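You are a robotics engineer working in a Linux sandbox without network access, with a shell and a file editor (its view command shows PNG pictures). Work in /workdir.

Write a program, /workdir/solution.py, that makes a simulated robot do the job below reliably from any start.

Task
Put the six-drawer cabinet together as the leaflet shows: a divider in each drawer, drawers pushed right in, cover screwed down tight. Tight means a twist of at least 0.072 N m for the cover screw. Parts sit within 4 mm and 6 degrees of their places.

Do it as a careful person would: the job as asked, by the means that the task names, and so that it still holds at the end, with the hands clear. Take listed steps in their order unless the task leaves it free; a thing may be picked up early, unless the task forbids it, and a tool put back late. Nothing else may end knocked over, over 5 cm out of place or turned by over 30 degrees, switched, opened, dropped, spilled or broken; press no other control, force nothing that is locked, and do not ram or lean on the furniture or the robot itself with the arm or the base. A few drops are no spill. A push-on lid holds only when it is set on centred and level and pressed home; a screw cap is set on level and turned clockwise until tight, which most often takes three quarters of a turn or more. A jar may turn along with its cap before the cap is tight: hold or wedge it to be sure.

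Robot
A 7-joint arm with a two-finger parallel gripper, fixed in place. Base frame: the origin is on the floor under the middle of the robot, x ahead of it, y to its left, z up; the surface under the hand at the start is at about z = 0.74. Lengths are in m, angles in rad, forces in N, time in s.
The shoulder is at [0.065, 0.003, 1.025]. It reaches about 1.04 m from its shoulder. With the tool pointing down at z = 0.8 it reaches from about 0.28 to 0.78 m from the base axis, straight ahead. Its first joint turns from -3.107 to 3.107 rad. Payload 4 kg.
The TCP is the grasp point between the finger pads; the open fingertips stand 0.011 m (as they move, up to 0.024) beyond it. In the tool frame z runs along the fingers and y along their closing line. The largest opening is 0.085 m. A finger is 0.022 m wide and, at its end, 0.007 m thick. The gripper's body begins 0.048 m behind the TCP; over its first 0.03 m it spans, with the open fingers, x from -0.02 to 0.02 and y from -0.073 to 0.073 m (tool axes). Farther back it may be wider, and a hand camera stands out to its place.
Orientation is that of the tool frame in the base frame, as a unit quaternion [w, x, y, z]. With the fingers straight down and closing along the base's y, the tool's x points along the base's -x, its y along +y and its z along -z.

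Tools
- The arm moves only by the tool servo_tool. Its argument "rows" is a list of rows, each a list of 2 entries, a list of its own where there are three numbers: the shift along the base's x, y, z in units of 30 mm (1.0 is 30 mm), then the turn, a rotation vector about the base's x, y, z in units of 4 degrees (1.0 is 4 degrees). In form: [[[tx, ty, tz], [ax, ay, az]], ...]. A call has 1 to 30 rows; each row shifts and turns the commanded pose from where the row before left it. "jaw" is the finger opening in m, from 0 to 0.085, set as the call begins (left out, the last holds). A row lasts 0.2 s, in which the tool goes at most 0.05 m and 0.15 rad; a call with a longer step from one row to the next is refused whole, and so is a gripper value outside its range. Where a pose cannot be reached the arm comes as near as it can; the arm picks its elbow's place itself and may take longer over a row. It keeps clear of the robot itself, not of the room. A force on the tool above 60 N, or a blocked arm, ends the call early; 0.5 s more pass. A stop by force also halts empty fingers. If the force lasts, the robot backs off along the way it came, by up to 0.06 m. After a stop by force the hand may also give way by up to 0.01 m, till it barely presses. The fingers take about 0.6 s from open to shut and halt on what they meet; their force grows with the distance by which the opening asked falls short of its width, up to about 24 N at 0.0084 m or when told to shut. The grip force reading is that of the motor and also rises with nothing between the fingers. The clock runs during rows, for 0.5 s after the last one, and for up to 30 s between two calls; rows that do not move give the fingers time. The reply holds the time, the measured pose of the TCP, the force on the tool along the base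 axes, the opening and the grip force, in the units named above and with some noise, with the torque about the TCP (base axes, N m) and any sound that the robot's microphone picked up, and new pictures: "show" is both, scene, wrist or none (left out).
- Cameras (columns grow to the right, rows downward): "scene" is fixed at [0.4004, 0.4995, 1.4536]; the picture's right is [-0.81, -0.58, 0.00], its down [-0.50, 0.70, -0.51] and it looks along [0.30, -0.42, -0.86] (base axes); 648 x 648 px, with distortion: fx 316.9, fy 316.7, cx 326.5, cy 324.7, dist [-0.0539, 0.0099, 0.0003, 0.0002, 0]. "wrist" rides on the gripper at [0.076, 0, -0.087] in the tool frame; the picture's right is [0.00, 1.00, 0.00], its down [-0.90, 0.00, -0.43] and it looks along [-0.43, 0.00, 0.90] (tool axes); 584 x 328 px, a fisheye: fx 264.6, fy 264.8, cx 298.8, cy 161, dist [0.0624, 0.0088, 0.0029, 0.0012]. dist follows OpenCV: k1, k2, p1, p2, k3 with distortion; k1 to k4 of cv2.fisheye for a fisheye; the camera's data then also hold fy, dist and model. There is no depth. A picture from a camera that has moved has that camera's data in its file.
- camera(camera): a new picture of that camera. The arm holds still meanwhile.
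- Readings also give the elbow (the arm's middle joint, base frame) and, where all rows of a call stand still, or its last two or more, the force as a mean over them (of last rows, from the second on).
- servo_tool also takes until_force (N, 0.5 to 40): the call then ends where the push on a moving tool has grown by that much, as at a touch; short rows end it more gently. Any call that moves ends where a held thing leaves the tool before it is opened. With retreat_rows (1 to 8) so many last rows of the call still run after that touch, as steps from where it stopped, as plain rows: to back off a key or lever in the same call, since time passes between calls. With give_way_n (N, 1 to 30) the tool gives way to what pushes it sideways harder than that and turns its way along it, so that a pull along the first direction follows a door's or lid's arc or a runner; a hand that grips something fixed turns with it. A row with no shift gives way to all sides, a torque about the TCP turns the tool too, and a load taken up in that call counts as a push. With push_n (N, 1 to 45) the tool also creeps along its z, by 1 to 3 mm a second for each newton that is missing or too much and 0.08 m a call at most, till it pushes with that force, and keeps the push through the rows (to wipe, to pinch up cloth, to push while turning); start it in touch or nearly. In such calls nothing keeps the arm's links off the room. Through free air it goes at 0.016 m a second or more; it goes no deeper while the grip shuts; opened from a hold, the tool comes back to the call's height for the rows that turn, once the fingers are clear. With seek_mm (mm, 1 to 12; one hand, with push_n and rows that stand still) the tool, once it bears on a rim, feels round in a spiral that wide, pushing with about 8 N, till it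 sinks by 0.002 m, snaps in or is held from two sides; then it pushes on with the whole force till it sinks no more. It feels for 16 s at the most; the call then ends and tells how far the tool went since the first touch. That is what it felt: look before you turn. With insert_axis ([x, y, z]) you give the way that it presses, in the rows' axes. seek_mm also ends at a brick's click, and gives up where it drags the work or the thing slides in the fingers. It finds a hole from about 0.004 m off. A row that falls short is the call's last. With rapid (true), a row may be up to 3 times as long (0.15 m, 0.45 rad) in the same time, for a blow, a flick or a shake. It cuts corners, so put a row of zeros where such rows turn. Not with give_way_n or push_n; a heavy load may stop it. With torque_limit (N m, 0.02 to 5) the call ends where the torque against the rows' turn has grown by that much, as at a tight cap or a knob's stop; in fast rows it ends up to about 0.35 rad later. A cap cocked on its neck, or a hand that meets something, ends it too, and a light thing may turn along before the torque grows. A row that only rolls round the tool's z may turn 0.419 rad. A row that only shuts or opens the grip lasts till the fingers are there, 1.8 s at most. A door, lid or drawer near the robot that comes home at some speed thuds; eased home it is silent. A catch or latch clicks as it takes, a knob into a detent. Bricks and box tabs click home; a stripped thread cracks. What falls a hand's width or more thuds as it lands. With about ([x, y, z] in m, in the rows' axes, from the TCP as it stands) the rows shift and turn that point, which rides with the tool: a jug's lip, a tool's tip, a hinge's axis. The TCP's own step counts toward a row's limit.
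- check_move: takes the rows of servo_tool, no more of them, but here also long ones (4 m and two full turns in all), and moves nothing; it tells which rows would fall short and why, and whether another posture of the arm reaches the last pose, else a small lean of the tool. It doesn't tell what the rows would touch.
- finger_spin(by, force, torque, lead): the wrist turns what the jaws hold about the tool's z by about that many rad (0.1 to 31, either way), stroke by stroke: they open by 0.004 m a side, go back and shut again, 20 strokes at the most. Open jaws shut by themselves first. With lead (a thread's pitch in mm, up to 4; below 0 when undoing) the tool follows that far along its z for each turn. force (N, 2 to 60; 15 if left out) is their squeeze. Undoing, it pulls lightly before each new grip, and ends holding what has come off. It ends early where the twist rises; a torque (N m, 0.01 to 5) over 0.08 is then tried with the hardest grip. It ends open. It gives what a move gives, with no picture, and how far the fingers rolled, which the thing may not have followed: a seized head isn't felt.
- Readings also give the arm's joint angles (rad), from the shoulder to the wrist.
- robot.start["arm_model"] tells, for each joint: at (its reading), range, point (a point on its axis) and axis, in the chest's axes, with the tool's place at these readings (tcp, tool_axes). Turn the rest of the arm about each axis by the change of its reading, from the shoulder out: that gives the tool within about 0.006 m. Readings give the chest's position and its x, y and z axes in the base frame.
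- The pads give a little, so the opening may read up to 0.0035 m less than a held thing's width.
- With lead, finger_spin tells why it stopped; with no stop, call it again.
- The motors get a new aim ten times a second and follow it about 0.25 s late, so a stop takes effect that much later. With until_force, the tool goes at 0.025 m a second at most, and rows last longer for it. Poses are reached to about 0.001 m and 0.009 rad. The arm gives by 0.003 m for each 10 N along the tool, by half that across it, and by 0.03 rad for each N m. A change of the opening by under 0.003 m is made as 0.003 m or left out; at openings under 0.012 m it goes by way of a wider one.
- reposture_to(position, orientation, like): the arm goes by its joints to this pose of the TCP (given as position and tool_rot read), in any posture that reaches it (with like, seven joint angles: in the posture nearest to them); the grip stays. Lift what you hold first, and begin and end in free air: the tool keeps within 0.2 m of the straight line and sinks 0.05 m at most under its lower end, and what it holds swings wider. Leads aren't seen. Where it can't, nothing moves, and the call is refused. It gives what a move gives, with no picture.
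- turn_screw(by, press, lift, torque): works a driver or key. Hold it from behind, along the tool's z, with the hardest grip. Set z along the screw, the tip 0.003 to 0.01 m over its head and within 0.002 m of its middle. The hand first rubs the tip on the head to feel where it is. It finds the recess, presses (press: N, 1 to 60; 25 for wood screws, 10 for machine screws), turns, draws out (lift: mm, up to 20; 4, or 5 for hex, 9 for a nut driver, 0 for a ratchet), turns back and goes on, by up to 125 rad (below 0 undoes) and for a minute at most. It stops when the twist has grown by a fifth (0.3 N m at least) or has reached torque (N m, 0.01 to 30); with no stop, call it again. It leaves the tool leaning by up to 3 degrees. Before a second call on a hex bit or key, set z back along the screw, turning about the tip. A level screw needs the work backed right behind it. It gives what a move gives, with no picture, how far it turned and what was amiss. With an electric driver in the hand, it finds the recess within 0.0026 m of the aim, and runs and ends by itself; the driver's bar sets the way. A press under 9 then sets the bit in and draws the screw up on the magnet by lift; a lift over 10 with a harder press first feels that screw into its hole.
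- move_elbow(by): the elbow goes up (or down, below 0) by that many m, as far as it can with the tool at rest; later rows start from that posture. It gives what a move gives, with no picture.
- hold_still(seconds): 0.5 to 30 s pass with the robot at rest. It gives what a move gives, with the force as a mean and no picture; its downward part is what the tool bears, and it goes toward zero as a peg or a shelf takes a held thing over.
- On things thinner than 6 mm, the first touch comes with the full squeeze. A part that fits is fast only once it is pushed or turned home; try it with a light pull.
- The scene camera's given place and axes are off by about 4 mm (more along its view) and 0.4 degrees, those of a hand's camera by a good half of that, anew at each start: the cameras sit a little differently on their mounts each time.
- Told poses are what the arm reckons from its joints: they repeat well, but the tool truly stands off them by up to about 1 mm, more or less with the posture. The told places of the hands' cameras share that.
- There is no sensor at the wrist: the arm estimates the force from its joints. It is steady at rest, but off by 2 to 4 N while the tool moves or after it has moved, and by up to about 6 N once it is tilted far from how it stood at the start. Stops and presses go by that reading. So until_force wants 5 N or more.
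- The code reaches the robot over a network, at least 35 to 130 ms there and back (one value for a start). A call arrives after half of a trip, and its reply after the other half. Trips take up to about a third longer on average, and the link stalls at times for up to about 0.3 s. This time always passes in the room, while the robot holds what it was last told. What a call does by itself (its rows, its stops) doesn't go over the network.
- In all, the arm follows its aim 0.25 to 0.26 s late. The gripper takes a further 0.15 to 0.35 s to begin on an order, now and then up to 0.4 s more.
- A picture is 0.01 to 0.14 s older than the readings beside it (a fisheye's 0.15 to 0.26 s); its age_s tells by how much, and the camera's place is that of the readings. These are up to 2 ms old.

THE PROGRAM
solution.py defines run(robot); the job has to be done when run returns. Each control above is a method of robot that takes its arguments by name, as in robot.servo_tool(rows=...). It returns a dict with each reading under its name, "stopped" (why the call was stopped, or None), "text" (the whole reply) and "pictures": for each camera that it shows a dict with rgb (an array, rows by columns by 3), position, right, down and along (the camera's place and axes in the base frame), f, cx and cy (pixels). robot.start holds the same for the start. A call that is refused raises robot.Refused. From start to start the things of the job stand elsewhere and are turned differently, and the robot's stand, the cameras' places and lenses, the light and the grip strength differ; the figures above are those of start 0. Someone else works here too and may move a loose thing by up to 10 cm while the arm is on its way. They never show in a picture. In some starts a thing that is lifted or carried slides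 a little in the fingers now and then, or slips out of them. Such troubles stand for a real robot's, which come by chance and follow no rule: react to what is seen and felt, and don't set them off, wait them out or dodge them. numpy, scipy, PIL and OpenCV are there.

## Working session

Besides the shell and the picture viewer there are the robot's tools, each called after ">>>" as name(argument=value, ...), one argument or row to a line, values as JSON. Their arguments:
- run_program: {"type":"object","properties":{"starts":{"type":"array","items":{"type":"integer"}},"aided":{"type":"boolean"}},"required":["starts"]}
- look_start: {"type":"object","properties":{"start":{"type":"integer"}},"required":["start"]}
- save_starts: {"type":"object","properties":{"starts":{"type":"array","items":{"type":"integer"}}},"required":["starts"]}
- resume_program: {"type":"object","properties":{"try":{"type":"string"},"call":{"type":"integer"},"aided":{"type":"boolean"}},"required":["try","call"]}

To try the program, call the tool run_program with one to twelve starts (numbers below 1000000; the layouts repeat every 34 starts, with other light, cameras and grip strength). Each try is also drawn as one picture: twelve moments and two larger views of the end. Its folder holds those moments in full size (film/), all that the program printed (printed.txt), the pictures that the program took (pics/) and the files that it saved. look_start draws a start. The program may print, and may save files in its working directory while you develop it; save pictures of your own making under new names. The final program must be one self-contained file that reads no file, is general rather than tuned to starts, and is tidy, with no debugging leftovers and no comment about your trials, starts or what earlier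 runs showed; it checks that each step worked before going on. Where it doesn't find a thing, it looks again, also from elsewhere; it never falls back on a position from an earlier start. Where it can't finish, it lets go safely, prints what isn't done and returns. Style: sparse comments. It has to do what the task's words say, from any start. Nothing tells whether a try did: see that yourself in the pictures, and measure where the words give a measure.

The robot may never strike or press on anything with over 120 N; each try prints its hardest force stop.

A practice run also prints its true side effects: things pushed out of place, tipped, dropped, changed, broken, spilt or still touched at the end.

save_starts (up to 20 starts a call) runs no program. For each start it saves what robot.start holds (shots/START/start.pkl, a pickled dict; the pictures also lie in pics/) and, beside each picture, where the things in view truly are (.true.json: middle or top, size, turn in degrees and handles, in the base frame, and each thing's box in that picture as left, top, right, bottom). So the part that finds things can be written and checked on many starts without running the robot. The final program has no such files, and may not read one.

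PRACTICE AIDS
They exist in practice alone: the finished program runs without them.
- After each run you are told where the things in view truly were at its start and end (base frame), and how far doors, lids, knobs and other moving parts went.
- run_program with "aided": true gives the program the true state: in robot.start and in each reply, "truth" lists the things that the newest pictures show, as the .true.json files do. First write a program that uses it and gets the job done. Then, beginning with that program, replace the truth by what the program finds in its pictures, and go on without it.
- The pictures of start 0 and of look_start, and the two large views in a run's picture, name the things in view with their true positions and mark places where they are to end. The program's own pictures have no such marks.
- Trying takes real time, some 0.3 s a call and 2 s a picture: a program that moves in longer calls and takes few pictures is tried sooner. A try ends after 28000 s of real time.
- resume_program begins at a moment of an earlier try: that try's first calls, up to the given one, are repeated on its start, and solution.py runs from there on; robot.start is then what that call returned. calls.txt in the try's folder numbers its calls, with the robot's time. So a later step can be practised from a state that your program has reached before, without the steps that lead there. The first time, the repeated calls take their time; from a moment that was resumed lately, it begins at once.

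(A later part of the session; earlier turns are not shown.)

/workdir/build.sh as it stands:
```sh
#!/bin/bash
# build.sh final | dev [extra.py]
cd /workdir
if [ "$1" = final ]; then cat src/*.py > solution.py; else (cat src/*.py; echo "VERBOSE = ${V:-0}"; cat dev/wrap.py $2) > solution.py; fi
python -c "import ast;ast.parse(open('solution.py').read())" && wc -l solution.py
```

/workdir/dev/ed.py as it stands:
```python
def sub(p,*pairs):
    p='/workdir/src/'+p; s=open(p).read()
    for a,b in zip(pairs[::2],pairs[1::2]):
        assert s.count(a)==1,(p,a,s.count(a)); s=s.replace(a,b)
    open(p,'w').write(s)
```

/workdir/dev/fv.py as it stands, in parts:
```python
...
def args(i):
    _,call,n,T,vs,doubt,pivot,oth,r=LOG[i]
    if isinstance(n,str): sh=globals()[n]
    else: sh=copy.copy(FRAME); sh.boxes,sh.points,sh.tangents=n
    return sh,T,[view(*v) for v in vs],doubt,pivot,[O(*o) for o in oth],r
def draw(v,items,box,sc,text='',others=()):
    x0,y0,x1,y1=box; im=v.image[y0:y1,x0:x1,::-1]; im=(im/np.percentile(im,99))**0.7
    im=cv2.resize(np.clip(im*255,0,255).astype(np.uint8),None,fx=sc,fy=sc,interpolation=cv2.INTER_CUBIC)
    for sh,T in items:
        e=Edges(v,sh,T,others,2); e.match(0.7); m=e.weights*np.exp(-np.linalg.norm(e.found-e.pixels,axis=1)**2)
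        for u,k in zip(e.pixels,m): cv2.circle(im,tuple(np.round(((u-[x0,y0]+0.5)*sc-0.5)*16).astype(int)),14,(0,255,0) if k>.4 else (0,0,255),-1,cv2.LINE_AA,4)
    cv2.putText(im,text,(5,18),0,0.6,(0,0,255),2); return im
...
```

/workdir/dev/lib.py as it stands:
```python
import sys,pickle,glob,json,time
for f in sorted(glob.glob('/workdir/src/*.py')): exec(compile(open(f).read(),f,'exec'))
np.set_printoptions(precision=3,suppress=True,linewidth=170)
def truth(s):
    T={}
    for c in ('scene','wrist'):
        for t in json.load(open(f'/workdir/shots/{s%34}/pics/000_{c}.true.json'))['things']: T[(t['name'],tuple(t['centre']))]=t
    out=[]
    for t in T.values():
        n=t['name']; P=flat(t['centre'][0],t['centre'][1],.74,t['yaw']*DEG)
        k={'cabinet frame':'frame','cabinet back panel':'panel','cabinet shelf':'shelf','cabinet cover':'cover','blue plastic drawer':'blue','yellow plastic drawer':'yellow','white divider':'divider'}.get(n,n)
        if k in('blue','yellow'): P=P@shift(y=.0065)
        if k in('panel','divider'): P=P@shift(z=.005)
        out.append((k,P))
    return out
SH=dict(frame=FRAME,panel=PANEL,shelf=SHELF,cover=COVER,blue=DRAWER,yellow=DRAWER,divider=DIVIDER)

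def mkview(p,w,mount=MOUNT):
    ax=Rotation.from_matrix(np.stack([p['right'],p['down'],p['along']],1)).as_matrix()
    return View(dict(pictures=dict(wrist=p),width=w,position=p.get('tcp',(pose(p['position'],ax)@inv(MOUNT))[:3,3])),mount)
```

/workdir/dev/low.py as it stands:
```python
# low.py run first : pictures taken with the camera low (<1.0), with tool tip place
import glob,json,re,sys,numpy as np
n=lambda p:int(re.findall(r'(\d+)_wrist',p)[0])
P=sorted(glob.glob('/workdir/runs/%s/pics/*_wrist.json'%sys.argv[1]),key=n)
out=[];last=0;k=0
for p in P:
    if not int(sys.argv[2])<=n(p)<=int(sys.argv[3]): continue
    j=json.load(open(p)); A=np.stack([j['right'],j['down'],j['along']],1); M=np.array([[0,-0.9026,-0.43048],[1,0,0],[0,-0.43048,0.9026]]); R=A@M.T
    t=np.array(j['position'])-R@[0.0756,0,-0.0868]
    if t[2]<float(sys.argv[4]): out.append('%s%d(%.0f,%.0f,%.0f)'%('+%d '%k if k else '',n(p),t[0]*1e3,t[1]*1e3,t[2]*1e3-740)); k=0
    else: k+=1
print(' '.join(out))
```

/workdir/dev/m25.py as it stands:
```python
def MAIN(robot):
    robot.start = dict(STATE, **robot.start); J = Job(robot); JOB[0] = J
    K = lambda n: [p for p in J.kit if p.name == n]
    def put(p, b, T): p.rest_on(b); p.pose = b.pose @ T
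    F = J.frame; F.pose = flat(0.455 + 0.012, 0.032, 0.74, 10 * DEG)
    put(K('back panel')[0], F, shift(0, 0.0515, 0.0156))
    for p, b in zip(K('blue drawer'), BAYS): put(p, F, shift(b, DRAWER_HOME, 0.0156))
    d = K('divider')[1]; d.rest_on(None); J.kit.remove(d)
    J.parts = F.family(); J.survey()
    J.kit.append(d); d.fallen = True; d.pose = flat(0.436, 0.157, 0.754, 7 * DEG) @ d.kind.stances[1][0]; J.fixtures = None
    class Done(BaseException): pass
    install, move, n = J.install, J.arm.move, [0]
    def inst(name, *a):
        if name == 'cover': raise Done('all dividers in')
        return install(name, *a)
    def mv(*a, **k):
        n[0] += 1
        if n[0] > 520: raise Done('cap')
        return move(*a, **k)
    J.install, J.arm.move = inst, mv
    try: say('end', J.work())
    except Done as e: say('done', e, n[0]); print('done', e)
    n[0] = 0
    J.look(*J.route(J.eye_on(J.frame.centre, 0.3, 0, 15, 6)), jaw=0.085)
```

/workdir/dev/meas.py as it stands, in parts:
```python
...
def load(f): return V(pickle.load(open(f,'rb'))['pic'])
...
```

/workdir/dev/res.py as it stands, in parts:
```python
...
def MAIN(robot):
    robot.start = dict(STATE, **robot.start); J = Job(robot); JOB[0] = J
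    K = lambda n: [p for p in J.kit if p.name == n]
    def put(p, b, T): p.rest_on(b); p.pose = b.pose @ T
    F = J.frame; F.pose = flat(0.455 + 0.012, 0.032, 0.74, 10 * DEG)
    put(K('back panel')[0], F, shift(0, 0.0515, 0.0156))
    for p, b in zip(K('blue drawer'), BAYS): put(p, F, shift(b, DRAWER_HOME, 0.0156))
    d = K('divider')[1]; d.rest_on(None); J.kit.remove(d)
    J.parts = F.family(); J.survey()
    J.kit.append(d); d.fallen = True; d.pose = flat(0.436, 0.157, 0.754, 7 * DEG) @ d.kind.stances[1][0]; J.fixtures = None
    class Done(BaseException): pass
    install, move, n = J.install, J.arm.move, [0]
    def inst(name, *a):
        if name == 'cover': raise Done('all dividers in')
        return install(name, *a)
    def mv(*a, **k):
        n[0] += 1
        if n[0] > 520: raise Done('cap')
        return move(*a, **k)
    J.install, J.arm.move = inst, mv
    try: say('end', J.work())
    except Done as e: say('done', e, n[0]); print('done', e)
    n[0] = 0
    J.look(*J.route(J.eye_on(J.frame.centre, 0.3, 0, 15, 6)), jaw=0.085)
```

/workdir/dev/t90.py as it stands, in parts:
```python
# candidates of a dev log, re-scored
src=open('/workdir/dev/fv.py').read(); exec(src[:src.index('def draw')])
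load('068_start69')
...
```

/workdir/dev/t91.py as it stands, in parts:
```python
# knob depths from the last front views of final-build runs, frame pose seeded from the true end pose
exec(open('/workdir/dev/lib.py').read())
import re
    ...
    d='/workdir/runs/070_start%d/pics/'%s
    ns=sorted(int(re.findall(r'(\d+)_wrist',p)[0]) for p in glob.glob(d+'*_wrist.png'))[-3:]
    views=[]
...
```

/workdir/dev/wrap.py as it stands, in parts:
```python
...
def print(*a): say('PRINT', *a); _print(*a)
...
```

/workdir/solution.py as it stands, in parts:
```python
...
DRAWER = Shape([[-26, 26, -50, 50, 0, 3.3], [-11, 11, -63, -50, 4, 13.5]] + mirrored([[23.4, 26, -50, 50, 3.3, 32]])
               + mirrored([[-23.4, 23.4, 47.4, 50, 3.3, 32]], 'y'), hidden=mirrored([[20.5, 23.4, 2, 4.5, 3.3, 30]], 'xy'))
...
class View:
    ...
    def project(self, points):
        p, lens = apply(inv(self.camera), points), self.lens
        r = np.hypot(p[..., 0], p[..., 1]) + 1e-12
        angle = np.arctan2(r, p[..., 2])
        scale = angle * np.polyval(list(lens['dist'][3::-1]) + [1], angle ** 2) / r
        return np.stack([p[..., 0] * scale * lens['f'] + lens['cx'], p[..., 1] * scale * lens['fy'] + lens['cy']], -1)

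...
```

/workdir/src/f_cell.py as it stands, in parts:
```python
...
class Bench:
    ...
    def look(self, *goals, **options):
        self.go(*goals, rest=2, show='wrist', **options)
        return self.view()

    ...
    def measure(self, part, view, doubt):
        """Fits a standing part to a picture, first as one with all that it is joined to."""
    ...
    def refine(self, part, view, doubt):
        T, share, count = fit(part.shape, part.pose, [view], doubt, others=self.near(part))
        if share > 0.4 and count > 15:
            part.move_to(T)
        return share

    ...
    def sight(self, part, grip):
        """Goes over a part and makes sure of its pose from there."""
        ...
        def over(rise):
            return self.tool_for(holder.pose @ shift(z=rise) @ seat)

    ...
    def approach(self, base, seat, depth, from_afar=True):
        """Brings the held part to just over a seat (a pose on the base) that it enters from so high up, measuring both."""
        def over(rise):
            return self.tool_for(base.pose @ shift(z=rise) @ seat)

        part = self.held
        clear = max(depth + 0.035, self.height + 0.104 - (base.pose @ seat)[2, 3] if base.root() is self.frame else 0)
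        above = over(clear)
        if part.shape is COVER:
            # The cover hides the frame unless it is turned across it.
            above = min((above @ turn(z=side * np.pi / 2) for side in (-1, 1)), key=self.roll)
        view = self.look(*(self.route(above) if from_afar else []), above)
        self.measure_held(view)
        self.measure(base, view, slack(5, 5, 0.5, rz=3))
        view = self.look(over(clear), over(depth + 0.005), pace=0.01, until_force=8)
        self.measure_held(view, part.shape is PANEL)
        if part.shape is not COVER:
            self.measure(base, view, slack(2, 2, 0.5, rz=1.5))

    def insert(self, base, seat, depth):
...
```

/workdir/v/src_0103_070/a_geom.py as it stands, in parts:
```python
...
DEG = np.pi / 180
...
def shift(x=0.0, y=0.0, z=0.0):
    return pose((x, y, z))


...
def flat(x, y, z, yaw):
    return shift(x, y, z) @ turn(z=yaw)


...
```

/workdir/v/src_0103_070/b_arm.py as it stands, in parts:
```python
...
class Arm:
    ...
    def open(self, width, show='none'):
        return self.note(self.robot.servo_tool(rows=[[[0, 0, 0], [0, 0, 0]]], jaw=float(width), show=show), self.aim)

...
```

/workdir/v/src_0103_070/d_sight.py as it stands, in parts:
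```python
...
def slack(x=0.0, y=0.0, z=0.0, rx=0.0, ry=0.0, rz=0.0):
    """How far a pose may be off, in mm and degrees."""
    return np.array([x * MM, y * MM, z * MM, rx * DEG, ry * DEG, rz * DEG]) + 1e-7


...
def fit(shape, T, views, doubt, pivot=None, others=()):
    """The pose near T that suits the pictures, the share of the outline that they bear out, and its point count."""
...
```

>>> resume_program(
  try="070_start78",
  call=150,
  aided=true,
)

```text
start 78: the program ran to its end; ended at 1773 s after 564 calls; force stops 0; side effects: none; picture: runs/071_start78/film.png
truly, at the start (base frame, m): cabinet frame middle [0.455, 0.032, 0.786], turned 9.0 degrees; cabinet back panel middle [0.62, -0.253, 0.78], turned -79.0 degrees; cabinet shelf middle [0.683, -0.02, 0.758], turned 178.0 degrees; blue plastic drawer middle [0.488, 0.258, 0.756], turned -87.0 degrees; white divider middle [0.413, 0.153, 0.758], turned -83.0 degrees; blue plastic drawer middle [0.473, 0.468, 0.756], turned -10.0 degrees; white divider middle [0.447, 0.157, 0.758], turned -83.0 degrees; blue plastic drawer middle [0.685, 0.371, 0.756], turned -79.0 degrees; white divider middle [0.481, 0.161, 0.758], turned -83.0 degrees; yellow plastic drawer middle [0.526, 0.34, 0.756], turned -90.0 degrees; white divider middle [0.515, 0.166, 0.758], turned -83.0 degrees; yellow plastic drawer middle [0.618, 0.268, 0.756], turned -90.0 degrees; white divider middle [0.548, 0.17, 0.758], turned -83.0 degrees; yellow plastic drawer middle [0.642, 0.491, 0.756], turned 95.0 degrees; white divider middle [0.582, 0.174, 0.758], turned -83.0 degrees; cabinet cover middle [0.429, -0.167, 0.762], turned -88.0 degrees
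truly, at the end (base frame, m): cabinet frame middle [0.455, 0.032, 0.786], turned 10.0 degrees; cabinet back panel middle [0.447, 0.083, 0.791], turned 10.0 degrees; cabinet shelf middle [0.683, -0.02, 0.758], turned 178.0 degrees; blue plastic drawer middle [0.456, 0.025, 0.772], turned 10.0 degrees; white divider middle [0.412, 0.156, 0.758], turned -85.0 degrees; blue plastic drawer middle [0.4, 0.016, 0.772], turned 9.0 degrees; white divider middle [0.499, 0.232, 0.741], turned -160.0 degrees; blue plastic drawer middle [0.513, 0.033, 0.772], turned 10.0 degrees; white divider middle [0.399, 0.022, 0.774], turned -171.0 degrees; yellow plastic drawer middle [0.526, 0.34, 0.756], turned -90.0 degrees; white divider middle [0.455, 0.031, 0.774], turned -170.0 degrees; yellow plastic drawer middle [0.618, 0.268, 0.756], turned -90.0 degrees; white divider middle [0.51, 0.054, 0.761], turned -102.0 degrees; yellow plastic drawer middle [0.642, 0.491, 0.756], turned 95.0 degrees; white divider middle [0.581, 0.171, 0.758], turned -85.0 degrees; cabinet cover middle [0.429, -0.167, 0.762], turned -88.0 degrees
done cap
```

```bash
cd /workdir; cp v/final_070.py solution.py; grep -v " fit \|settle\|facing\|touch row" runs/071_start78/log.txt | cut -c1-170 | head -170
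```

```text
  14   467 calibrate (2.8 -0.4 3.6 | -0.1 0.1 -0.0) 0.7393
  14   467 found frame 0.55(455,35,9) cover 0.65(430,-165,92) yello 0.59(531,343,-90) yello 0.54(626,271,-90) yello 0.53(635,496,93) rack 0.53(497,167,-83) stand 0.69(621
  14   467 recover 
  25   497 hunt divider
  29   522 LOCATE 86 divider spot [432.0, 162.0, 759.0] at [435.8, 157.5, 755.7] up [-0.0, 1.0, 0.01] merit 0.67 7s
  29   522 found frame 0.65(455,32,9) cover 0.87(429,-168,92) yello 0.70(533,341,-90) yello 0.70(626,268,-90) yello 0.71(636,491,95) rack 0.80(498,164,-83) stand 0.82(621
  29   522 fetch divider 
  29   522 transfer divider 1 w45 c0.16 (0, 180, 0) 
  29   522 take divider w45 c0.16 (0, 180, 0)
  38   569    HELD 109 DIVIDER (-0.0 0.5 0.5 | -0.1 0.2 0.1) 0.72/64
  39   571 set_down 
  40   576    HELD 115 DIVIDER (-3.4 -0.5 5.7 | 0.1 -5.0 -0.1) 0.75/67
  42   580 release 
  48   601 LOCATE 137 divider spot [500.0, 230.0, 741.0] at [500.5, 224.9, 741.5] up [-0.01, 1.0, 0.01] merit 0.74 5s
  48   601 fetch divider 
  48   601 transfer divider 1 w27 c0.29 (2, 270, 1) 
  48   601 take divider w27 c0.29 (2, 270, 1)
  55   645    HELD 157 DIVIDER (-2.6 -0.2 3.4 | 0.1 -1.4 -0.0) 0.88/45
  56   647 set_down 
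  57   649    HELD 163 DIVIDER (-0.0 0.1 -0.1 | -0.0 0.2 0.1) 0.78/41
  59   653 release 
  65   677 LOCATE 185 divider spot [500.0, 230.0, 741.0] at [502.4, 230.4, 741.5] up [-0.01, 1.0, 0.0] merit 0.70 7s
  65   677 fetch divider 
  65   677 transfer divider 1 w45 c0.16 (0, 180, 1) 
  65   677 take divider w45 c0.16 (0, 180, 1)
  72   718    HELD 205 DIVIDER (-1.6 -0.5 2.0 | -0.2 -1.4 0.3) 0.91/57
  73   720 set_down 
  74   722    HELD 211 DIVIDER (-0.1 0.4 -0.5 | -0.1 0.6 0.0) 0.90/56
  76   726 release 
  83   754 LOCATE 235 divider spot [500.0, 230.0, 741.0] at [499.5, 231.6, 741.4] up [-0.01, 1.0, 0.01] merit 0.66 5s
  83   754 take divider w3 c0.00 None
  88   770 insert blue drawer  
  89   775    end 1.1
  95   785 release blue drawer
  97   788   =>  divider (-57.7 -0.2 18.9 | 0.0 -0.0 -0.1)
  97   788 take divider w3 c0.00 None
 102   800 insert blue drawer  
 103   805    end 1.1
 112   817 release blue drawer
 114   820   =>  divider (-0.9 -0.8 18.9 | -0.0 -0.0 0.2)
 114   820 take divider w3 c0.00 None
 119   832 insert blue drawer  
 120   837    end 1.2
 128   848    end 1.2
 134   856    end 1.2
 140   865    end 1.2
 146   874    end 1.2
 152   883    end 1.2
 157   890   MISHAP in insert the divider does not go in
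 157   890 recover 
 157   890 put_back
 157   890 slot_in rack 
 162   901 release rack
 177   935 hunt divider
 181   958 LOCATE 569 divider spot [496.0, 226.0, 747.0] at [499.4, 231.8, 741.8] up [-0.01, -1.0, 0.0] merit 0.69 6s
 181   958 found frame 0.62(455,32,10) cover 0.84(429,-168,92) yello 0.70(533,341,-90) yello 0.72(626,268,-90) yello 0.67(636,491,95) rack 0.77(497,163,-83) stand 0.84(62
 181   958 take divider w3 c0.00 None
 186   977 insert blue drawer  
 187   982    end 1.2
 196   993    end -0.3
 203  1002    end -0.2
 214  1014    end -0.2
 220  1023    end -0.2
 226  1031    end -0.3
 234  1041   MISHAP in insert the divider does not go in
 234  1041 recover 
 234  1041 put_back
 234  1041 slot_in rack 
 240  1069   ! servo_tool z46  the tool went since the first touch: [0.0018, 0.0, 0.0]
 240  1069 release rack
 253  1100 hunt divider
 257  1122 LOCATE 813 divider spot [496.0, 234.0, 747.0] at [499.5, 231.8, 741.4] up [-0.0, 1.0, 0.01] merit 0.72 5s
 257  1122 found frame 0.66(455,32,10) cover 0.88(429,-168,92) yello 0.69(533,341,-90) yello 0.76(626,268,-90) yello 0.73(636,491,95) rack 0.82(498,163,-84) stand 0.80(62
 257  1122 take divider w3 c0.00 None
 262  1140 insert blue drawer  
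 263  1145    end 0.8
 273  1157    end 0.8
 281  1167    end 0.8
 287  1176    end 0.8
 293  1185    end 0.8
 303  1196    end -0.3
 308  1204   MISHAP in insert the divider does not go in
 308  1204 recover 
 308  1204 put_back
 308  1204 slot_in rack 
 313  1231   ! servo_tool z45  the tool went since the first touch: [0.0019, 0.0008, 0.0]
 313  1231 release rack
 327  1264 hunt divider
 331  1286 LOCATE 1053 divider spot [496.0, 234.0, 747.0] at [499.5, 231.7, 741.4] up [-0.01, 1.0, 0.0] merit 0.78 6s
 331  1286 found frame 0.66(456,32,10) cover 0.89(430,-168,92) yello 0.68(533,341,-90) yello 0.70(626,268,-90) yello 0.69(636,491,95) rack 0.81(499,164,-85) stand 0.83(62
 331  1286 take divider w3 c0.00 None
 336  1305 insert blue drawer  
 337  1310    end 1.4
 343  1319    end 1.4
 349  1328    end 1.4
 358  1338    end 1.4
 366  1349    end 1.4
 372  1358    end 1.4
 377  1365   MISHAP in insert the divider does not go in
 377  1365 recover 
 377  1365 put_back
 377  1365 slot_in rack 
 381  1374 release rack
 394  1405 hunt divider
 398  1428 LOCATE 1279 divider spot [496.0, 226.0, 747.0] at [499.6, 231.7, 741.7] up [-0.01, 1.0, 0.0] merit 0.66 6s
 398  1428 found frame 0.63(455,32,10) cover 0.90(429,-168,92) yello 0.71(533,341,-90) yello 0.72(626,268,-90) yello 0.70(636,491,95) rack 0.79(498,164,-85) stand 0.84(62
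 398  1428 take divider w3 c0.00 None
 403  1447 insert blue drawer  
 404  1452    end 0.5
 410  1461    end 0.5
 416  1470    end 0.5
 423  1479    end 0.5
 429  1488    end 0.5
 435  1497    end 0.5
 440  1504   MISHAP in insert the divider does not go in
 440  1504 recover 
 440  1504 put_back
 440  1504 slot_in rack 
 445  1514 release rack
 459  1548 hunt divider
 463  1571 LOCATE 1501 divider spot [504.0, 234.0, 747.0] at [499.5, 231.7, 741.3] up [0.01, 1.0, -0.0] merit 0.71 6s
 463  1571 found frame 0.68(455,32,10) cover 0.91(429,-168,92) yello 0.69(533,341,-90) yello 0.74(626,268,-90) yello 0.71(636,491,95) rack 0.83(497,164,-85) stand 0.80(62
 463  1571 take divider w3 c0.00 None
 468  1591 insert blue drawer  
 469  1596    end 0.9
 475  1604    end 0.9
 481  1613    end 0.9
 487  1622    end 0.9
 495  1632    end 0.9
 504  1643    end 0.9
 509  1650   MISHAP in insert the divider does not go in
 509  1650 recover 
 509  1650 put_back
 509  1650 slot_in rack 
 518  1666   ! servo_tool z42 stopped in row 3: it sank and bears again, or is held from t the tool went since the first touch: [0.0007, -0.0006, -0.0089]
 518  1666 release rack
 531  1696 hunt divider
 535  1718 LOCATE 1737 divider spot [496.0, 234.0, 747.0] at [499.6, 231.5, 741.5] up [-0.01, 1.0, -0.0] merit 0.67 6s
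 535  1718 found frame 0.66(455,32,10) cover 0.87(429,-168,92) yello 0.70(533,341,-90) yello 0.66(626,269,-90) yello 0.71(636,491,95) rack 0.81(497,164,-85) stand 0.82(62
 535  1718 take divider w3 c0.00 None
 540  1738 insert blue drawer  
 541  1743    end 1.4
 548  1752    end 1.3
 554  1761    end 1.3
 563  1771 done cap 521
 563  1771 PRINT done cap
 564  1773 cpu 236 MB 714
```

```bash
cd /workdir && awk '$1>=119 && $1<=134' runs/071_start78/log.txt | cut -c1-150; awk '$1>=186 && $1<=189' runs/071_start78/log.txt | cut -c1-150; python - <<'E'
import pickle,numpy as np
L=pickle.load(open('/workdir/runs/071_start78/log.pkl','rb'))
last=None
for e in L:
    if e[0]=='truth':
        t=[(x['centre'],x['yaw']) for x in e[2] if 'blue' in x['name'] and x['centre'][0]>.49]
        if t and t!=last: print(e[1],t); last=t
E
python dev/low.py 071_start78 200 420 0.83 | cut -c1-900
```

```text
 119   832 insert blue drawer  
 120   837    fit 365 DIVIDER (-0.0 0.1 -0.0 | -0.0 0.0 -0.0) 0.66/40
 120   837    end 1.2
 120   837    fit 366 whole48 (0.2 -0.1 -0.2 | -0.0 -0.0 -0.1) 0.69/673
 120   837    fit 367 DRAWER (0.4 0.0 -0.0 | -0.0 0.0 -0.0) 0.49/219
 121   840    fit 371 DIVIDER (-0.0 0.1 -0.0 | -0.0 0.0 0.1) 0.54/19
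 121   840    fit 372 whole48 (-0.2 -0.4 0.2 | 0.0 0.0 0.0) 0.59/377
 121   840    fit 373 DRAWER (0.1 0.3 -0.0 | -0.0 -0.0 -0.1) 0.45/126
 124   843    settle 0.68 -> 0.40 in 2
 125   844   touch row 5: z83.4
 126   846    fit 385 DIVIDER (0.0 -0.1 -0.0 | 0.0 0.0 0.0) 0.79/7
 128   848    fit 391 DIVIDER (-0.0 -0.0 -0.0 | -0.0 0.0 -0.0) 0.59/40
 128   848    end 1.2
 128   848    fit 392 whole48 (-0.1 0.9 -0.3 | 0.0 0.0 -0.6) 0.72/657
 128   848    fit 393 DRAWER (0.1 -0.1 -0.0 | 0.0 0.0 0.1) 0.53/204
 129   851    fit 397 DIVIDER (-0.0 0.1 -0.0 | -0.0 0.0 0.1) 0.53/19
 129   851    fit 398 whole48 (0.0 -0.7 0.5 | 0.0 0.0 0.5) 0.64/381
 129   851    fit 399 DRAWER (-0.0 0.2 -0.0 | -0.0 0.0 -0.1) 0.44/126
 130   852    settle 0.44 -> 0.44 in 0
 131   853   touch row 5: z83.5
 132   854    fit 407 DIVIDER (0.0 -0.1 0.0 | 0.0 -0.0 0.0) 0.93/15
 134   856    fit 413 DIVIDER (-0.0 -0.0 -0.0 | -0.0 0.0 -0.0) 0.54/40
 134   856    end 1.2
 134   856    fit 414 whole48 (-0.1 0.3 -0.4 | 0.0 -0.0 -0.0) 0.70/656
 134   856    fit 415 DRAWER (0.2 -0.1 -0.0 | 0.0 0.0 0.1) 0.52/204
 186   977 insert blue drawer  
 187   982    fit 591 DIVIDER (-0.0 0.1 -0.0 | -0.0 0.0 -0.0) 0.59/39
 187   982    end 1.2
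 187   982    fit 592 whole48 (0.0 0.2 0.0 | 0.0 -0.0 0.0) 0.69/662
 187   982    fit 593 DRAWER (-0.0 -0.2 -0.0 | 0.0 0.0 0.1) 0.51/205
 188   985    fit 597 DIVIDER (-0.0 -0.1 -0.0 | -0.0 0.0 -0.1) 0.51/19
 188   985    fit 598 whole48 (0.1 -0.2 0.1 | 0.0 0.0 0.0) 0.66/387
 188   985    fit 599 DRAWER (0.0 0.2 -0.0 | -0.0 -0.0 -0.1) 0.43/130
1 [([0.513, 0.032, 0.772], 10.0)]
137 [([0.513, 0.033, 0.772], 10.0)]
149 [([0.513, 0.032, 0.772], 10.0)]
155 [([0.513, 0.033, 0.772], 10.0)]
157 [([0.513, 0.032, 0.772], 10.0)]
193 [([0.513, 0.033, 0.772], 10.0)]
209 [([0.513, 0.032, 0.772], 10.0)]
212 [([0.513, 0.033, 0.772], 10.0)]
231 [([0.513, 0.032, 0.772], 10.0)]
279 [([0.514, 0.032, 0.772], 10.0)]
295 [([0.513, 0.032, 0.772], 10.0)]
346 [([0.514, 0.033, 0.772], 10.0)]
369 [([0.513, 0.033, 0.772], 10.0)]
413 [([0.514, 0.033, 0.772], 10.0)]
415 [([0.513, 0.033, 0.772], 10.0)]
420 [([0.514, 0.033, 0.772], 10.0)]
564 [([0.513, 0.033, 0.772], 10.0)]
+16 222(435,157,42) 227(436,157,36) 229(500,229,71) 233(499,231,82) 234(481,264,72) 235(522,222,80) 237(495,220,82) 238(488,250,80) 239(516,230,77) 242(516,230,29) 246(516,231,24) 248(518,235,77) 252(517,236,82) 253(481,265,72) 254(522,223,80) 255(495,220,82) 257(489,250,80) 258(501,230,76) 261(502,230,28) 265(502,230,22) 267(500,231,74) 271(501,231,78) 273(481,265,73) 274(523,223,79) 275(497,220,83) 277(489,250,79) +1 281(482,160,42) +1 284(400,22,89) 287(400,22,78) 289(400,21,57) +2 296(515,163,41) +1 299(456,30,88) 305(455,30,78) 307(455,31,56) +2 313(549,168,41) +1 317(513,40,89) 322(512,41,83) +1 325(512,40,88) 328(512,41,83) +1 331(512,41,88) 334(513,41,83) +1 337(512,41,88) 340(514,41,83) +1 343(512,41,89) 346(511,40,83) +1 350(512,41,88) 353(513,40,84) +1 356(548,168,67) +11 376(478,261,80) 377(516,236,87) 378(493,216,89) 379(485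,246,87) +1 383(548,168,42) +1 387(512,41,90) 393(5
```

```bash
cd /workdir && cat > dev/t94.py <<'E'
src=open('/workdir/dev/fv.py').read(); exec(src[:src.index('def draw')])
load('071_start78')
TRUE={0:(.3995,.016),1:(.456,.025),2:(.5133,.0325)}
n=0
for i,e in enumerate(LOG):
    if e[0]=='fit' and isinstance(e[2],str) and e[2]=='DRAWER' and len(e[4])==1 and e[3][1,3]<0.1 and e[1]<235 and abs(e[5][1]-0.001)<1e-9:
        sh,T,vs,doubt,pivot,oth,r=args(i)
        if vs[0].tool[2,3]<0.84: continue
        k=min(TRUE,key=lambda k:abs(TRUE[k][0]-T[0,3])); P=flat(*TRUE[k],0.7556,10*DEG)@shift(y=.0065)
        out=[]
        for R,s,c in (r,fit(sh,T,vs,slack(1,5,0,rz=1),others=oth),max((fit(sh,T@shift(y=y),vs,doubt,others=oth) for y in (0,-.0025,-.005)),key=lambda f:f[1])):
            out.append('%5.1f (%.2f)'%((inv(P)@R)[1,3]*1e3,s))
        print(e[1],'drawer',k,'err y: as run / wide / three starts',*out,flush=True)
E
timeout 300 python dev/t94.py
```

```text
(no output)
```

```bash
cd /workdir && python - <<'E'
import pickle,numpy as np
L=pickle.load(open('/workdir/runs/071_start78/log.pkl','rb'))
e=L[367]; print(e[0],e[1],e[2] if isinstance(e[2],str) else 'x',e[3][:3,3],[v[0] for v in e[4]],e[5])
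E
grep -n "^def fit(" -A32 src/d_sight.py; grep -n "^def slack" -A3 src/a_geom.py
```

```text
fit 120 DRAWER [0.5117571  0.04124667 0.75502261] [120] [1.00010000e-03 1.00010000e-03 1.00000000e-07 1.00000000e-07
 1.00000000e-07 1.22174048e-02]
196:def fit(shape, T, views, doubt, pivot=None, others=()):
197-    """The pose near T that suits the pictures, the share of the outline that they bear out, and its point count."""
198-    pivot = T if pivot is None else pivot
199-    step = search(shape, T, views, doubt, pivot, others)
200-    for spread in (1.5, 1.0, 0.7):
201-        sets = [Edges(view, shape, nudge(T, step, pivot), others, 2 * spread) for view in views]
202-        merit, count = sum(edges.match(spread) for edges in sets), sum(edges.worth.sum() for edges in sets)
203-        for _ in range(3):
204-            normal, pull = np.diag(4 / doubt ** 2), -4 * step / doubt ** 2
205-            for edges in sets:
206-                miss, motion = edges.misfit(nudge(T, step, pivot), pivot)
207-                weighed = motion.T * edges.trust(miss, spread)
208-                normal, pull = normal + weighed @ motion, pull + weighed @ miss
209-            step = step + np.linalg.solve(normal, pull)
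210-    return nudge(T, step, pivot), merit / max(count, 8), count
211-
212-
213-def fit_held(shape, T, view, pivot, others):
214-    """As fit, for a part between the pads: it can slide and swivel along them, and hardly move across them."""
215-    options = [fit(shape, T, [view], slack(1.5, 0.7, 1.2, 0.7, 1.2, 0.7), pivot, others)]
216-    for swivel in (0, -5, 5, -10, 10, -16, 16):
217-        slid, share, count = fit(shape, nudge(T, slack(z=2, ry=swivel), pivot), [view],
218-                                 slack(6, 0.7, 6, 0.7, 3.5, 0.7), pivot, others)
219-        options.append((slid, share - 0.04 - 0.002 * abs(swivel), count))
220-    return max(options, key=lambda option: (option[1] - 0.3) * option[2])
221-
222-
223-def plate_end(part, T, view, table):
224-    """How far along its length a plate seen edge-on stands from T, by the lower corner nearer the camera."""
225-    side, offsets = np.sign(apply(inv(T), view.camera[:3, 3])[0]), np.arange(-60, 61) * 1e-4
226-    points = apply(T, [[(side * (part.shape.high[0] + x), y * part.shape.high[1], 0) for y in (-0.4, 0, 0.4)]
227-                       for x in offsets])
228-    profile = cv2.remap(view.image, np.float32(view.project(points)), None, cv2.INTER_CUBIC).mean(1)
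```

```bash
cd /workdir && sed -i 's/abs(e\[5\]\[1\]-0.001)<1e-9/abs(e[5][1]-0.001)<1e-5/; s/vs\[0\].tool\[2,3\]<0.84/vs[0].tool[2,3]<0.82/' dev/t94.py && timeout 300 python dev/t94.py
```

```text
89 drawer 0 err y: as run / wide / three starts  -0.2 (0.65)  -0.2 (0.65)  -0.2 (0.65)
90 drawer 0 err y: as run / wide / three starts  -0.3 (0.59)  -0.3 (0.59)  -0.3 (0.59)
97 drawer 0 err y: as run / wide / three starts  -0.5 (0.57)  -0.5 (0.57)  -0.5 (0.57)
103 drawer 1 err y: as run / wide / three starts  -0.6 (0.72)  -0.6 (0.72)  -0.6 (0.72)
104 drawer 1 err y: as run / wide / three starts  -0.8 (0.76)  -0.8 (0.76)  -0.8 (0.76)
114 drawer 1 err y: as run / wide / three starts  -0.1 (0.68)  -0.1 (0.68)  -0.1 (0.68)
120 drawer 2 err y: as run / wide / three starts   2.4 (0.49)  -0.3 (0.79)  -0.3 (0.79)
121 drawer 2 err y: as run / wide / three starts   2.4 (0.45)  -0.3 (0.74)  -0.3 (0.74)
128 drawer 2 err y: as run / wide / three starts   2.5 (0.53)  -0.1 (0.80)  -0.1 (0.80)
129 drawer 2 err y: as run / wide / three starts   2.5 (0.44)  -0.1 (0.72)  -0.1 (0.72)
134 drawer 2 err y: as run / wide / three starts   2.8 (0.52)   0.1 (0.78)   0.1 (0.78)
135 drawer 2 err y: as run / wide / three starts   2.4 (0.44)  -0.3 (0.74)  -0.3 (0.74)
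140 drawer 2 err y: as run / wide / three starts   2.9 (0.52)   0.2 (0.79)   0.2 (0.79)
141 drawer 2 err y: as run / wide / three starts   2.5 (0.44)  -0.2 (0.73)  -0.2 (0.73)
146 drawer 2 err y: as run / wide / three starts   2.4 (0.53)  -0.3 (0.80)  -0.3 (0.80)
147 drawer 2 err y: as run / wide / three starts   2.5 (0.44)  -0.1 (0.75)  -0.1 (0.75)
152 drawer 2 err y: as run / wide / three starts   2.5 (0.53)  -0.3 (0.80)  -0.3 (0.80)
153 drawer 2 err y: as run / wide / three starts   2.6 (0.42)  -0.2 (0.72)  -0.2 (0.72)
187 drawer 2 err y: as run / wide / three starts   2.5 (0.51)  -0.1 (0.78)  -0.1 (0.78)
188 drawer 2 err y: as run / wide / three starts   2.5 (0.43)  -0.1 (0.73)  -0.1 (0.73)
196 drawer 2 err y: as run / wide / three starts   2.4 (0.51)  -0.3 (0.78)  -0.3 (0.78)
197 drawer 2 err y: as run / wide / three starts   2.5 (0.44)  -0.1 (0.75)  -0.1 (0.75)
203 drawer 2 err y: as run / wide / three starts   2.8 (0.49)   0.1 (0.76)   0.1 (0.76)
204 drawer 2 err y: as run / wide / three starts   2.2 (0.44)  -0.4 (0.74)  -0.4 (0.74)
214 drawer 2 err y: as run / wide / three starts   2.5 (0.53)  -0.2 (0.80)  -0.2 (0.80)
215 drawer 2 err y: as run / wide / three starts   2.6 (0.43)  -0.1 (0.75)  -0.1 (0.75)
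220 drawer 2 err y: as run / wide / three starts   2.5 (0.52)  -0.2 (0.78)  -0.2 (0.78)
221 drawer 2 err y: as run / wide / three starts   2.5 (0.41)  -0.1 (0.72)  -0.1 (0.72)
226 drawer 2 err y: as run / wide / three starts   2.7 (0.53)  -0.0 (0.80)  -0.0 (0.80)
227 drawer 2 err y: as run / wide / three starts   2.6 (0.43)  -0.1 (0.74)  -0.1 (0.74)
```

```bash
cd /workdir && python - <<'E'
exec(open('/workdir/dev/ed.py').read())
sub('f_cell.py',
'''        self.measure(base, view, slack(5, 5, 0.5, rz=3))
        view = self.look(over(clear), over(depth + 0.005), pace=0.01, until_force=8)
''',
'''        self.measure(base, view, slack(5, 5, 0.5, rz=3))
        if base.shape is DRAWER and not from_afar:
            # A drawer that stands out by the thickness of a wall looks much the same at first sight.
            self.refine(base, view, slack(1, 5, 0, rz=1))
        view = self.look(over(clear), over(depth + 0.005), pace=0.01, until_force=8)
''')
E
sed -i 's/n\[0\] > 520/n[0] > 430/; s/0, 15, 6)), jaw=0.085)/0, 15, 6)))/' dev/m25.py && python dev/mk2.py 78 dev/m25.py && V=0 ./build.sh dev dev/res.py
```

```text
2467 solution.py
```

>>> resume_program(
  try="070_start78",
  call=150,
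  aided=true,
)

```text
start 78: the program ran to its end; ended at 1330 s after 343 calls; force stops 0; side effects: none; picture: runs/072_start78/film.png
truly, at the start (base frame, m): cabinet frame middle [0.455, 0.032, 0.786], turned 9.0 degrees; cabinet back panel middle [0.62, -0.253, 0.78], turned -79.0 degrees; cabinet shelf middle [0.683, -0.02, 0.758], turned 178.0 degrees; blue plastic drawer middle [0.488, 0.258, 0.756], turned -87.0 degrees; white divider middle [0.413, 0.153, 0.758], turned -83.0 degrees; blue plastic drawer middle [0.473, 0.468, 0.756], turned -10.0 degrees; white divider middle [0.447, 0.157, 0.758], turned -83.0 degrees; blue plastic drawer middle [0.685, 0.371, 0.756], turned -79.0 degrees; white divider middle [0.481, 0.161, 0.758], turned -83.0 degrees; yellow plastic drawer middle [0.526, 0.34, 0.756], turned -90.0 degrees; white divider middle [0.515, 0.166, 0.758], turned -83.0 degrees; yellow plastic drawer middle [0.618, 0.268, 0.756], turned -90.0 degrees; white divider middle [0.548, 0.17, 0.758], turned -83.0 degrees; yellow plastic drawer middle [0.642, 0.491, 0.756], turned 95.0 degrees; white divider middle [0.582, 0.174, 0.758], turned -83.0 degrees; cabinet cover middle [0.429, -0.167, 0.762], turned -88.0 degrees
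truly, at the end (base frame, m): cabinet frame middle [0.455, 0.032, 0.786], turned 10.0 degrees; cabinet back panel middle [0.447, 0.083, 0.791], turned 10.0 degrees; cabinet shelf middle [0.456, 0.029, 0.808], turned -170.0 degrees; white divider middle [0.455, 0.031, 0.811], turned -170.0 degrees; white divider middle [0.511, 0.04, 0.811], turned -170.0 degrees; yellow plastic drawer middle [0.456, 0.024, 0.81], turned 10.0 degrees; yellow plastic drawer middle [0.4, 0.015, 0.81], turned 10.0 degrees; yellow plastic drawer middle [0.512, 0.033, 0.81], turned 10.0 degrees; white divider middle [0.399, 0.021, 0.811], turned -169.0 degrees; cabinet cover middle [0.429, -0.167, 0.762], turned -88.0 degrees; cover screw middle [0.757, 0.083, 0.744], turned -162.0 degrees; cover screw middle [0.659, 0.077, 0.743], turned -177.0 degrees; slotted divider block middle [0.513, 0.166, 0.747], turned -84.0 degrees; slotted panel block middle [0.62, -0.253, 0.75], turned -78.0 degrees
done all dividers in
```

```bash
cd /workdir; ./build.sh final; cp solution.py v/final_073.py; rm -rf v/src_0103_073; cp -r src v/src_0103_073; grep "MISHAP\|transfer\|release\|push_in\|done\|!" runs/072_start78/log.txt | cut -c1-130; awk 'length>125' solution.py | wc -l; diff v/final_070.py solution.py; python -c "import solution; print(solution.run)"; rm -rf __pycache__
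```

```text
2275 solution.py
  29   526 transfer divider 1 w45 c0.16 (0, 180, 0) 
  44   585 release 
  50   606 transfer divider 1 w27 c0.29 (2, 270, 0) 
  61   658 release 
  67   682 transfer divider 1 w27 c0.17 (2, 90, 0) 
  78   734 release 
  97   789 release blue drawer
 112   820 release blue drawer
 134   861 release blue drawer
 138   875 push_in blue drawer
 168   933 release frame
 193   971 release shelf
 211  1004 release shelf
 229  1058 transfer yellow drawer 0 w3 c0.09 (5, 165, 1) 
 237  1091 release 
 252  1120 release shelf
 272  1153 release yellow drawer
 288  1184 release yellow drawer
 305  1236 transfer divider 0 w45 c0.55 (0, 240, 0) 
 324  1283   ! servo_tool z39 stopped in row 3: it sank and bears again, or is held from t the tool went since the first touch: [-
 324  1283 release rack
 338  1312 release yellow drawer
 342  1326 done all dividers in 293
 342  1326 PRINT done all dividers in
0
1671a1672,1674
>         if base.shape is DRAWER and not from_afar:
>             # A drawer that stands out by the thickness of a wall looks much the same at first sight.
>             self.refine(base, view, slack(1, 5, 0, rz=1))
1770c1773,1777
<         return handful([(way[0] + strain, way[1], None) for way, strain in zip(ways, strains) if strain <= 1], 60)
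---
>         ways = [(way[0] + strain, way[1], None) for way, strain in zip(ways, strains) if strain <= 1]
>         if part.shape is DIVIDER:
>             # The leaning hand has room at some slots only, and from one side.
>             ways = [(way[0] + 1.5 * all(self.choose(part, end, [way])[0] >= 4 for end in ends), *way[1:]) for way in ways]
>         return handful(ways, 60)
1886a1894,1898
>     def can_wait(self, part):
>         """A divider that finds no way from the table into the rack may lie there till all the slots are free."""
>         return (part.shape is DIVIDER and len(part.tries) > 2 and part.centre[2] < self.height + 0.005
>                 and any(other.base and not other.fitted for other in self.named('divider')))
> 
1891c1903
<             if part.fallen:
---
>             if part.fallen and not self.can_wait(part):
1893c1905
<         if part.fallen:
---
>         if part.fallen and not self.can_wait(part):
<function run at 0x7f7f619519e0>
```

>>> run_program(
  starts=[88,89],
)

```text
start 88: the program ran to its end; ended at 1744 s after 516 calls; force stops 0; side effects: none; picture: runs/073_start88/film.png
truly, at the start (base frame, m): cabinet frame middle [0.671, -0.032, 0.786], turned -83.0 degrees; cabinet back panel middle [0.562, -0.306, 0.78], turned -87.0 degrees; cabinet shelf middle [0.686, -0.296, 0.758], turned -105.0 degrees; blue plastic drawer middle [0.421, 0.223, 0.756], turned -83.0 degrees; white divider middle [0.415, 0.133, 0.758], turned -90.0 degrees; blue plastic drawer middle [0.493, 0.433, 0.756], turned -121.0 degrees; white divider middle [0.449, 0.133, 0.758], turned -90.0 degrees; blue plastic drawer middle [0.632, 0.303, 0.756], turned -89.0 degrees; white divider middle [0.483, 0.133, 0.758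], turned -90.0 degrees; yellow plastic drawer middle [0.499, 0.324, 0.756], turned -105.0 degrees; white divider middle [0.517, 0.133, 0.758], turned -90.0 degrees; yellow plastic drawer middle [0.704, 0.215, 0.756], turned -89.0 degrees; white divider middle [0.551, 0.133, 0.758], turned -90.0 degrees; yellow plastic drawer middle [0.668, 0.421, 0.756], turned 125.0 degrees; white divider middle [0.585, 0.133, 0.758], turned -90.0 degrees; cabinet cover middle [0.437, -0.303, 0.762], turned -99.0 degrees
truly, at the end (base frame, m): cabinet frame middle [0.671, -0.031, 0.786], turned -83.0 degrees; blue plastic drawer middle [0.664, -0.031, 0.772], turned -83.0 degrees; blue plastic drawer middle [0.672, -0.088, 0.772], turned -83.0 degrees; blue plastic drawer middle [0.657, 0.025, 0.772], turned -83.0 degrees; yellow plastic drawer middle [0.664, -0.032, 0.81], turned -83.0 degrees; yellow plastic drawer middle [0.657, 0.023, 0.81], turned -83.0 degrees; cabinet cover middle [0.671, -0.031, 0.848], turned -83.0 degrees; cover screw middle [0.659, 0.062, 0.827], turned -63.0 degrees; cover screw middle [0.683, -0.125, 0.827], turned 175.0 degrees; leaflet middle [0.894, -0.049, 0.873], turned -90.0 degrees; slotted divider block middle [0.52, 0.133, 0.747], turned -90.0 degrees; slotted panel block middle [0.563, -0.306, 0.75], turned -87.0 degrees
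The cabinet is assembled.

start 89: the program ran to its end; ended at 6398 s after 1748 calls; force stops 0; side effects: none; picture: runs/073_start89/film.png
truly, at the start (base frame, m): cabinet frame middle [0.684, 0.055, 0.786], turned -115.0 degrees; cabinet back panel middle [0.599, -0.185, 0.78], turned -94.0 degrees; cabinet shelf middle [0.739, -0.198, 0.758], turned -113.0 degrees; blue plastic drawer middle [0.473, 0.318, 0.756], turned -92.0 degrees; white divider middle [0.429, 0.223, 0.758], turned -92.0 degrees; blue plastic drawer middle [0.506, 0.558, 0.756], turned -158.0 degrees; white divider middle [0.463, 0.222, 0.758], turned -92.0 degrees; blue plastic drawer middle [0.679, 0.429, 0.756], turned -88.0 degrees; white divider middle [0.497, 0.22, 0.758], turned -92.0 degrees; yellow plastic drawer middle [0.465, 0.429, 0.756], turned -86.0 degrees; white divider middle [0.531, 0.219, 0.758], turned -92.0 degrees; yellow plastic drawer middle [0.74, 0.288, 0.756], turned -61.0 degrees; white divider middle [0.565, 0.218, 0.758], turned -92.0 degrees; yellow plastic drawer middle [0.715, 0.559, 0.756], turned -104.0 degrees; white divider middle [0.599, 0.217, 0.758], turned -92.0 degrees; cabinet cover middle [0.483, -0.194, 0.762], turned -99.0 degrees
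truly, at the end (base frame, m): cabinet frame middle [0.685, 0.055, 0.786], turned -115.0 degrees; cabinet shelf middle [0.683, 0.056, 0.808], turned -115.0 degrees; blue plastic drawer middle [0.703, 0.109, 0.772], turned -115.0 degrees; blue plastic drawer middle [0.679, 0.058, 0.772], turned -115.0 degrees; blue plastic drawer middle [0.655, 0.007, 0.772], turned -116.0 degrees; yellow plastic drawer middle [0.703, 0.109, 0.81], turned -115.0 degrees; yellow plastic drawer middle [0.679, 0.058, 0.81], turned -115.0 degrees; yellow plastic drawer middle [0.654, 0.006, 0.81], turned -116.0 degrees; cabinet cover middle [0.685, 0.056, 0.848], turned 65.0 degrees; cover screw middle [0.82, 0.096, 0.744], turned -69.0 degrees; cover screw middle [0.725, 0.14, 0.827], turned -72.0 degrees; slotted divider block middle [0.534, 0.219, 0.747], turned -92.0 degrees; leaflet middle [0.958, 0.027, 0.873], turned -88.0 degrees; slotted panel block middle [0.6, -0.185, 0.75], turned -93.0 degrees
Not done: screwing the cover down and the steps after it; no screw is to be seen.
```

```bash
cd /workdir; cmp solution.py v/final_073.py && echo "solution.py is the file just run"; sed -e "s/^END=.*/END={88:(.671,-.031,-83)}/; s/070_start/073_start/; /^cv2.imwrite/d" dev/t91.py > dev/t95.py && timeout 40 python dev/t95.py; timeout 30 python - <<'E'
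exec(open('/workdir/dev/lib.py').read())
import re
P=np.array([[0.82,0.096,0.744]]); c=[]
for f in glob.glob('/workdir/runs/073_start89/pics/*_wrist.json'):
    p=json.load(open(f)); n=int(re.findall(r'(\d+)_wrist',f)[0])
    d=P[0]-p['position']; z=d@p['along']
    if z>0 and abs(d@p['right'])<.7*z and abs(d@p['down'])<.4*z: c.append((np.linalg.norm(d),n,f,p))
c.sort(key=lambda r:r[0]); print(len(c),[(round(r[0],2),r[1]) for r in c[:25]])
ims=[]
for dist,n,f,p in c[:3]+sorted(c,key=lambda r:r[1])[:1]+sorted(c,key=lambda r:r[1])[-2:]:
    im=cv2.imread(f[:-4]+'png'); p['rgb']=im[:,:,::-1].copy(); u=mkview(p,.05).project(P)[0]
    cv2.circle(im,(int(u[0]),int(u[1])),18,(0,0,255),1); cv2.putText(im,str(n),(5,20),0,.6,(0,255,255),2); ims.append(im)
cv2.imwrite('/workdir/v/c.png',np.vstack([np.hstack(ims[:3]),np.hstack(ims[3:])]))
E
```

```text
solution.py is the file just run
88 [570, 571, 573] out mm:  -0.4(0.68/79)  -0.3(0.65/78)  -0.2(0.64/79)  -0.9(0.67/78)  -0.8(0.69/77)  -0.6(0.72/78)
385 [(np.float64(0.21), 189), (np.float64(0.22), 187), (np.float64(0.23), 181), (np.float64(0.23), 572), (np.float64(0.23), 638), (np.float64(0.23), 900), (np.float64(0.23), 809), (np.float64(0.23), 672), (np.float64(0.23), 763), (np.float64(0.24), 946), (np.float64(0.24), 1426), (np.float64(0.24), 1073), (np.float64(0.24), 1598), (np.float64(0.24), 1765), (np.float64(0.24), 1304), (np.float64(0.24), 541), (np.float64(0.24), 352), (np.float64(0.24), 191), (np.float64(0.25), 350), (np.float64(0.26), 345), (np.float64(0.26), 239), (np.float64(0.27), 454), (np.float64(0.27), 490), (np.float64(0.27), 471), (np.float64(0.27), 444)]
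```

View /workdir/v/c.png

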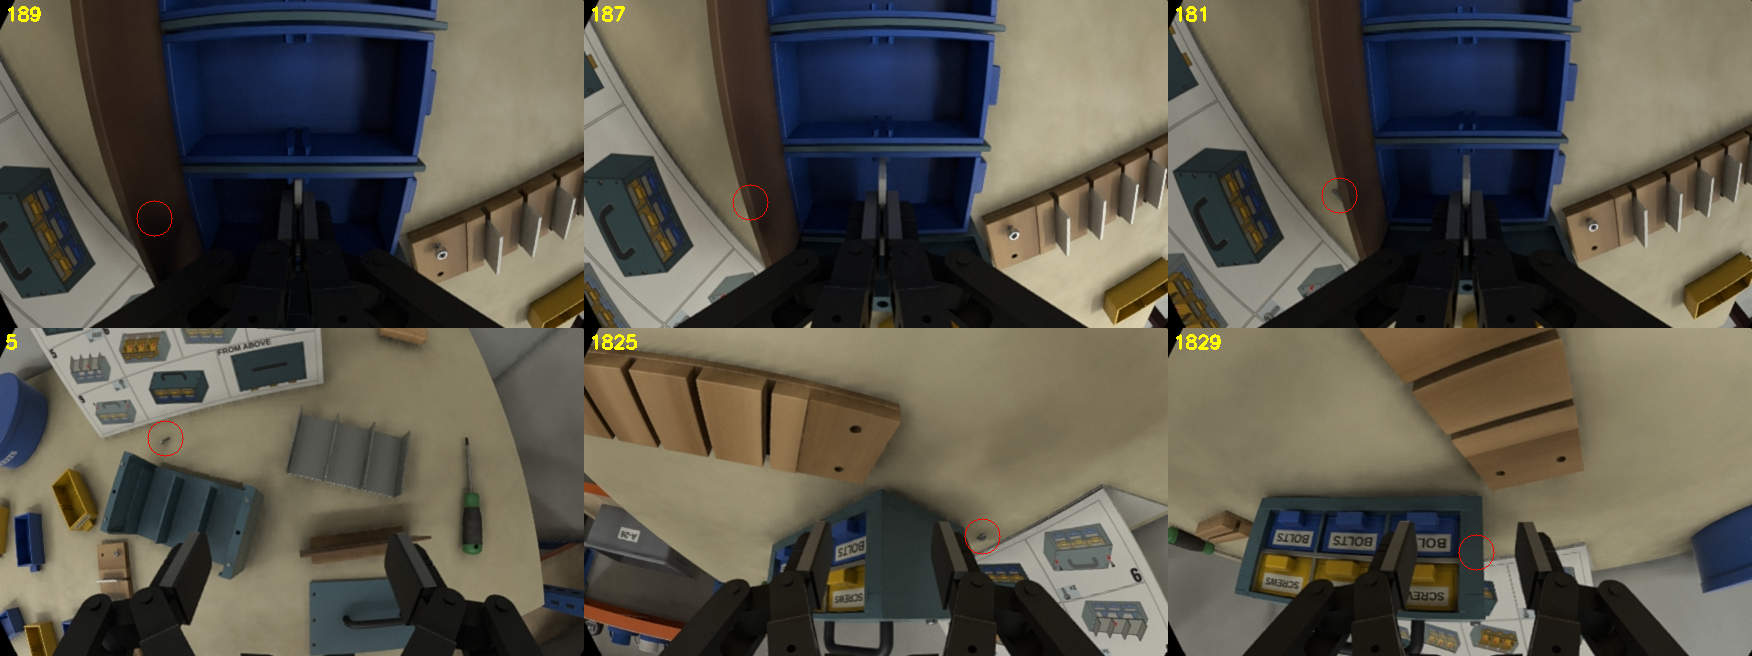

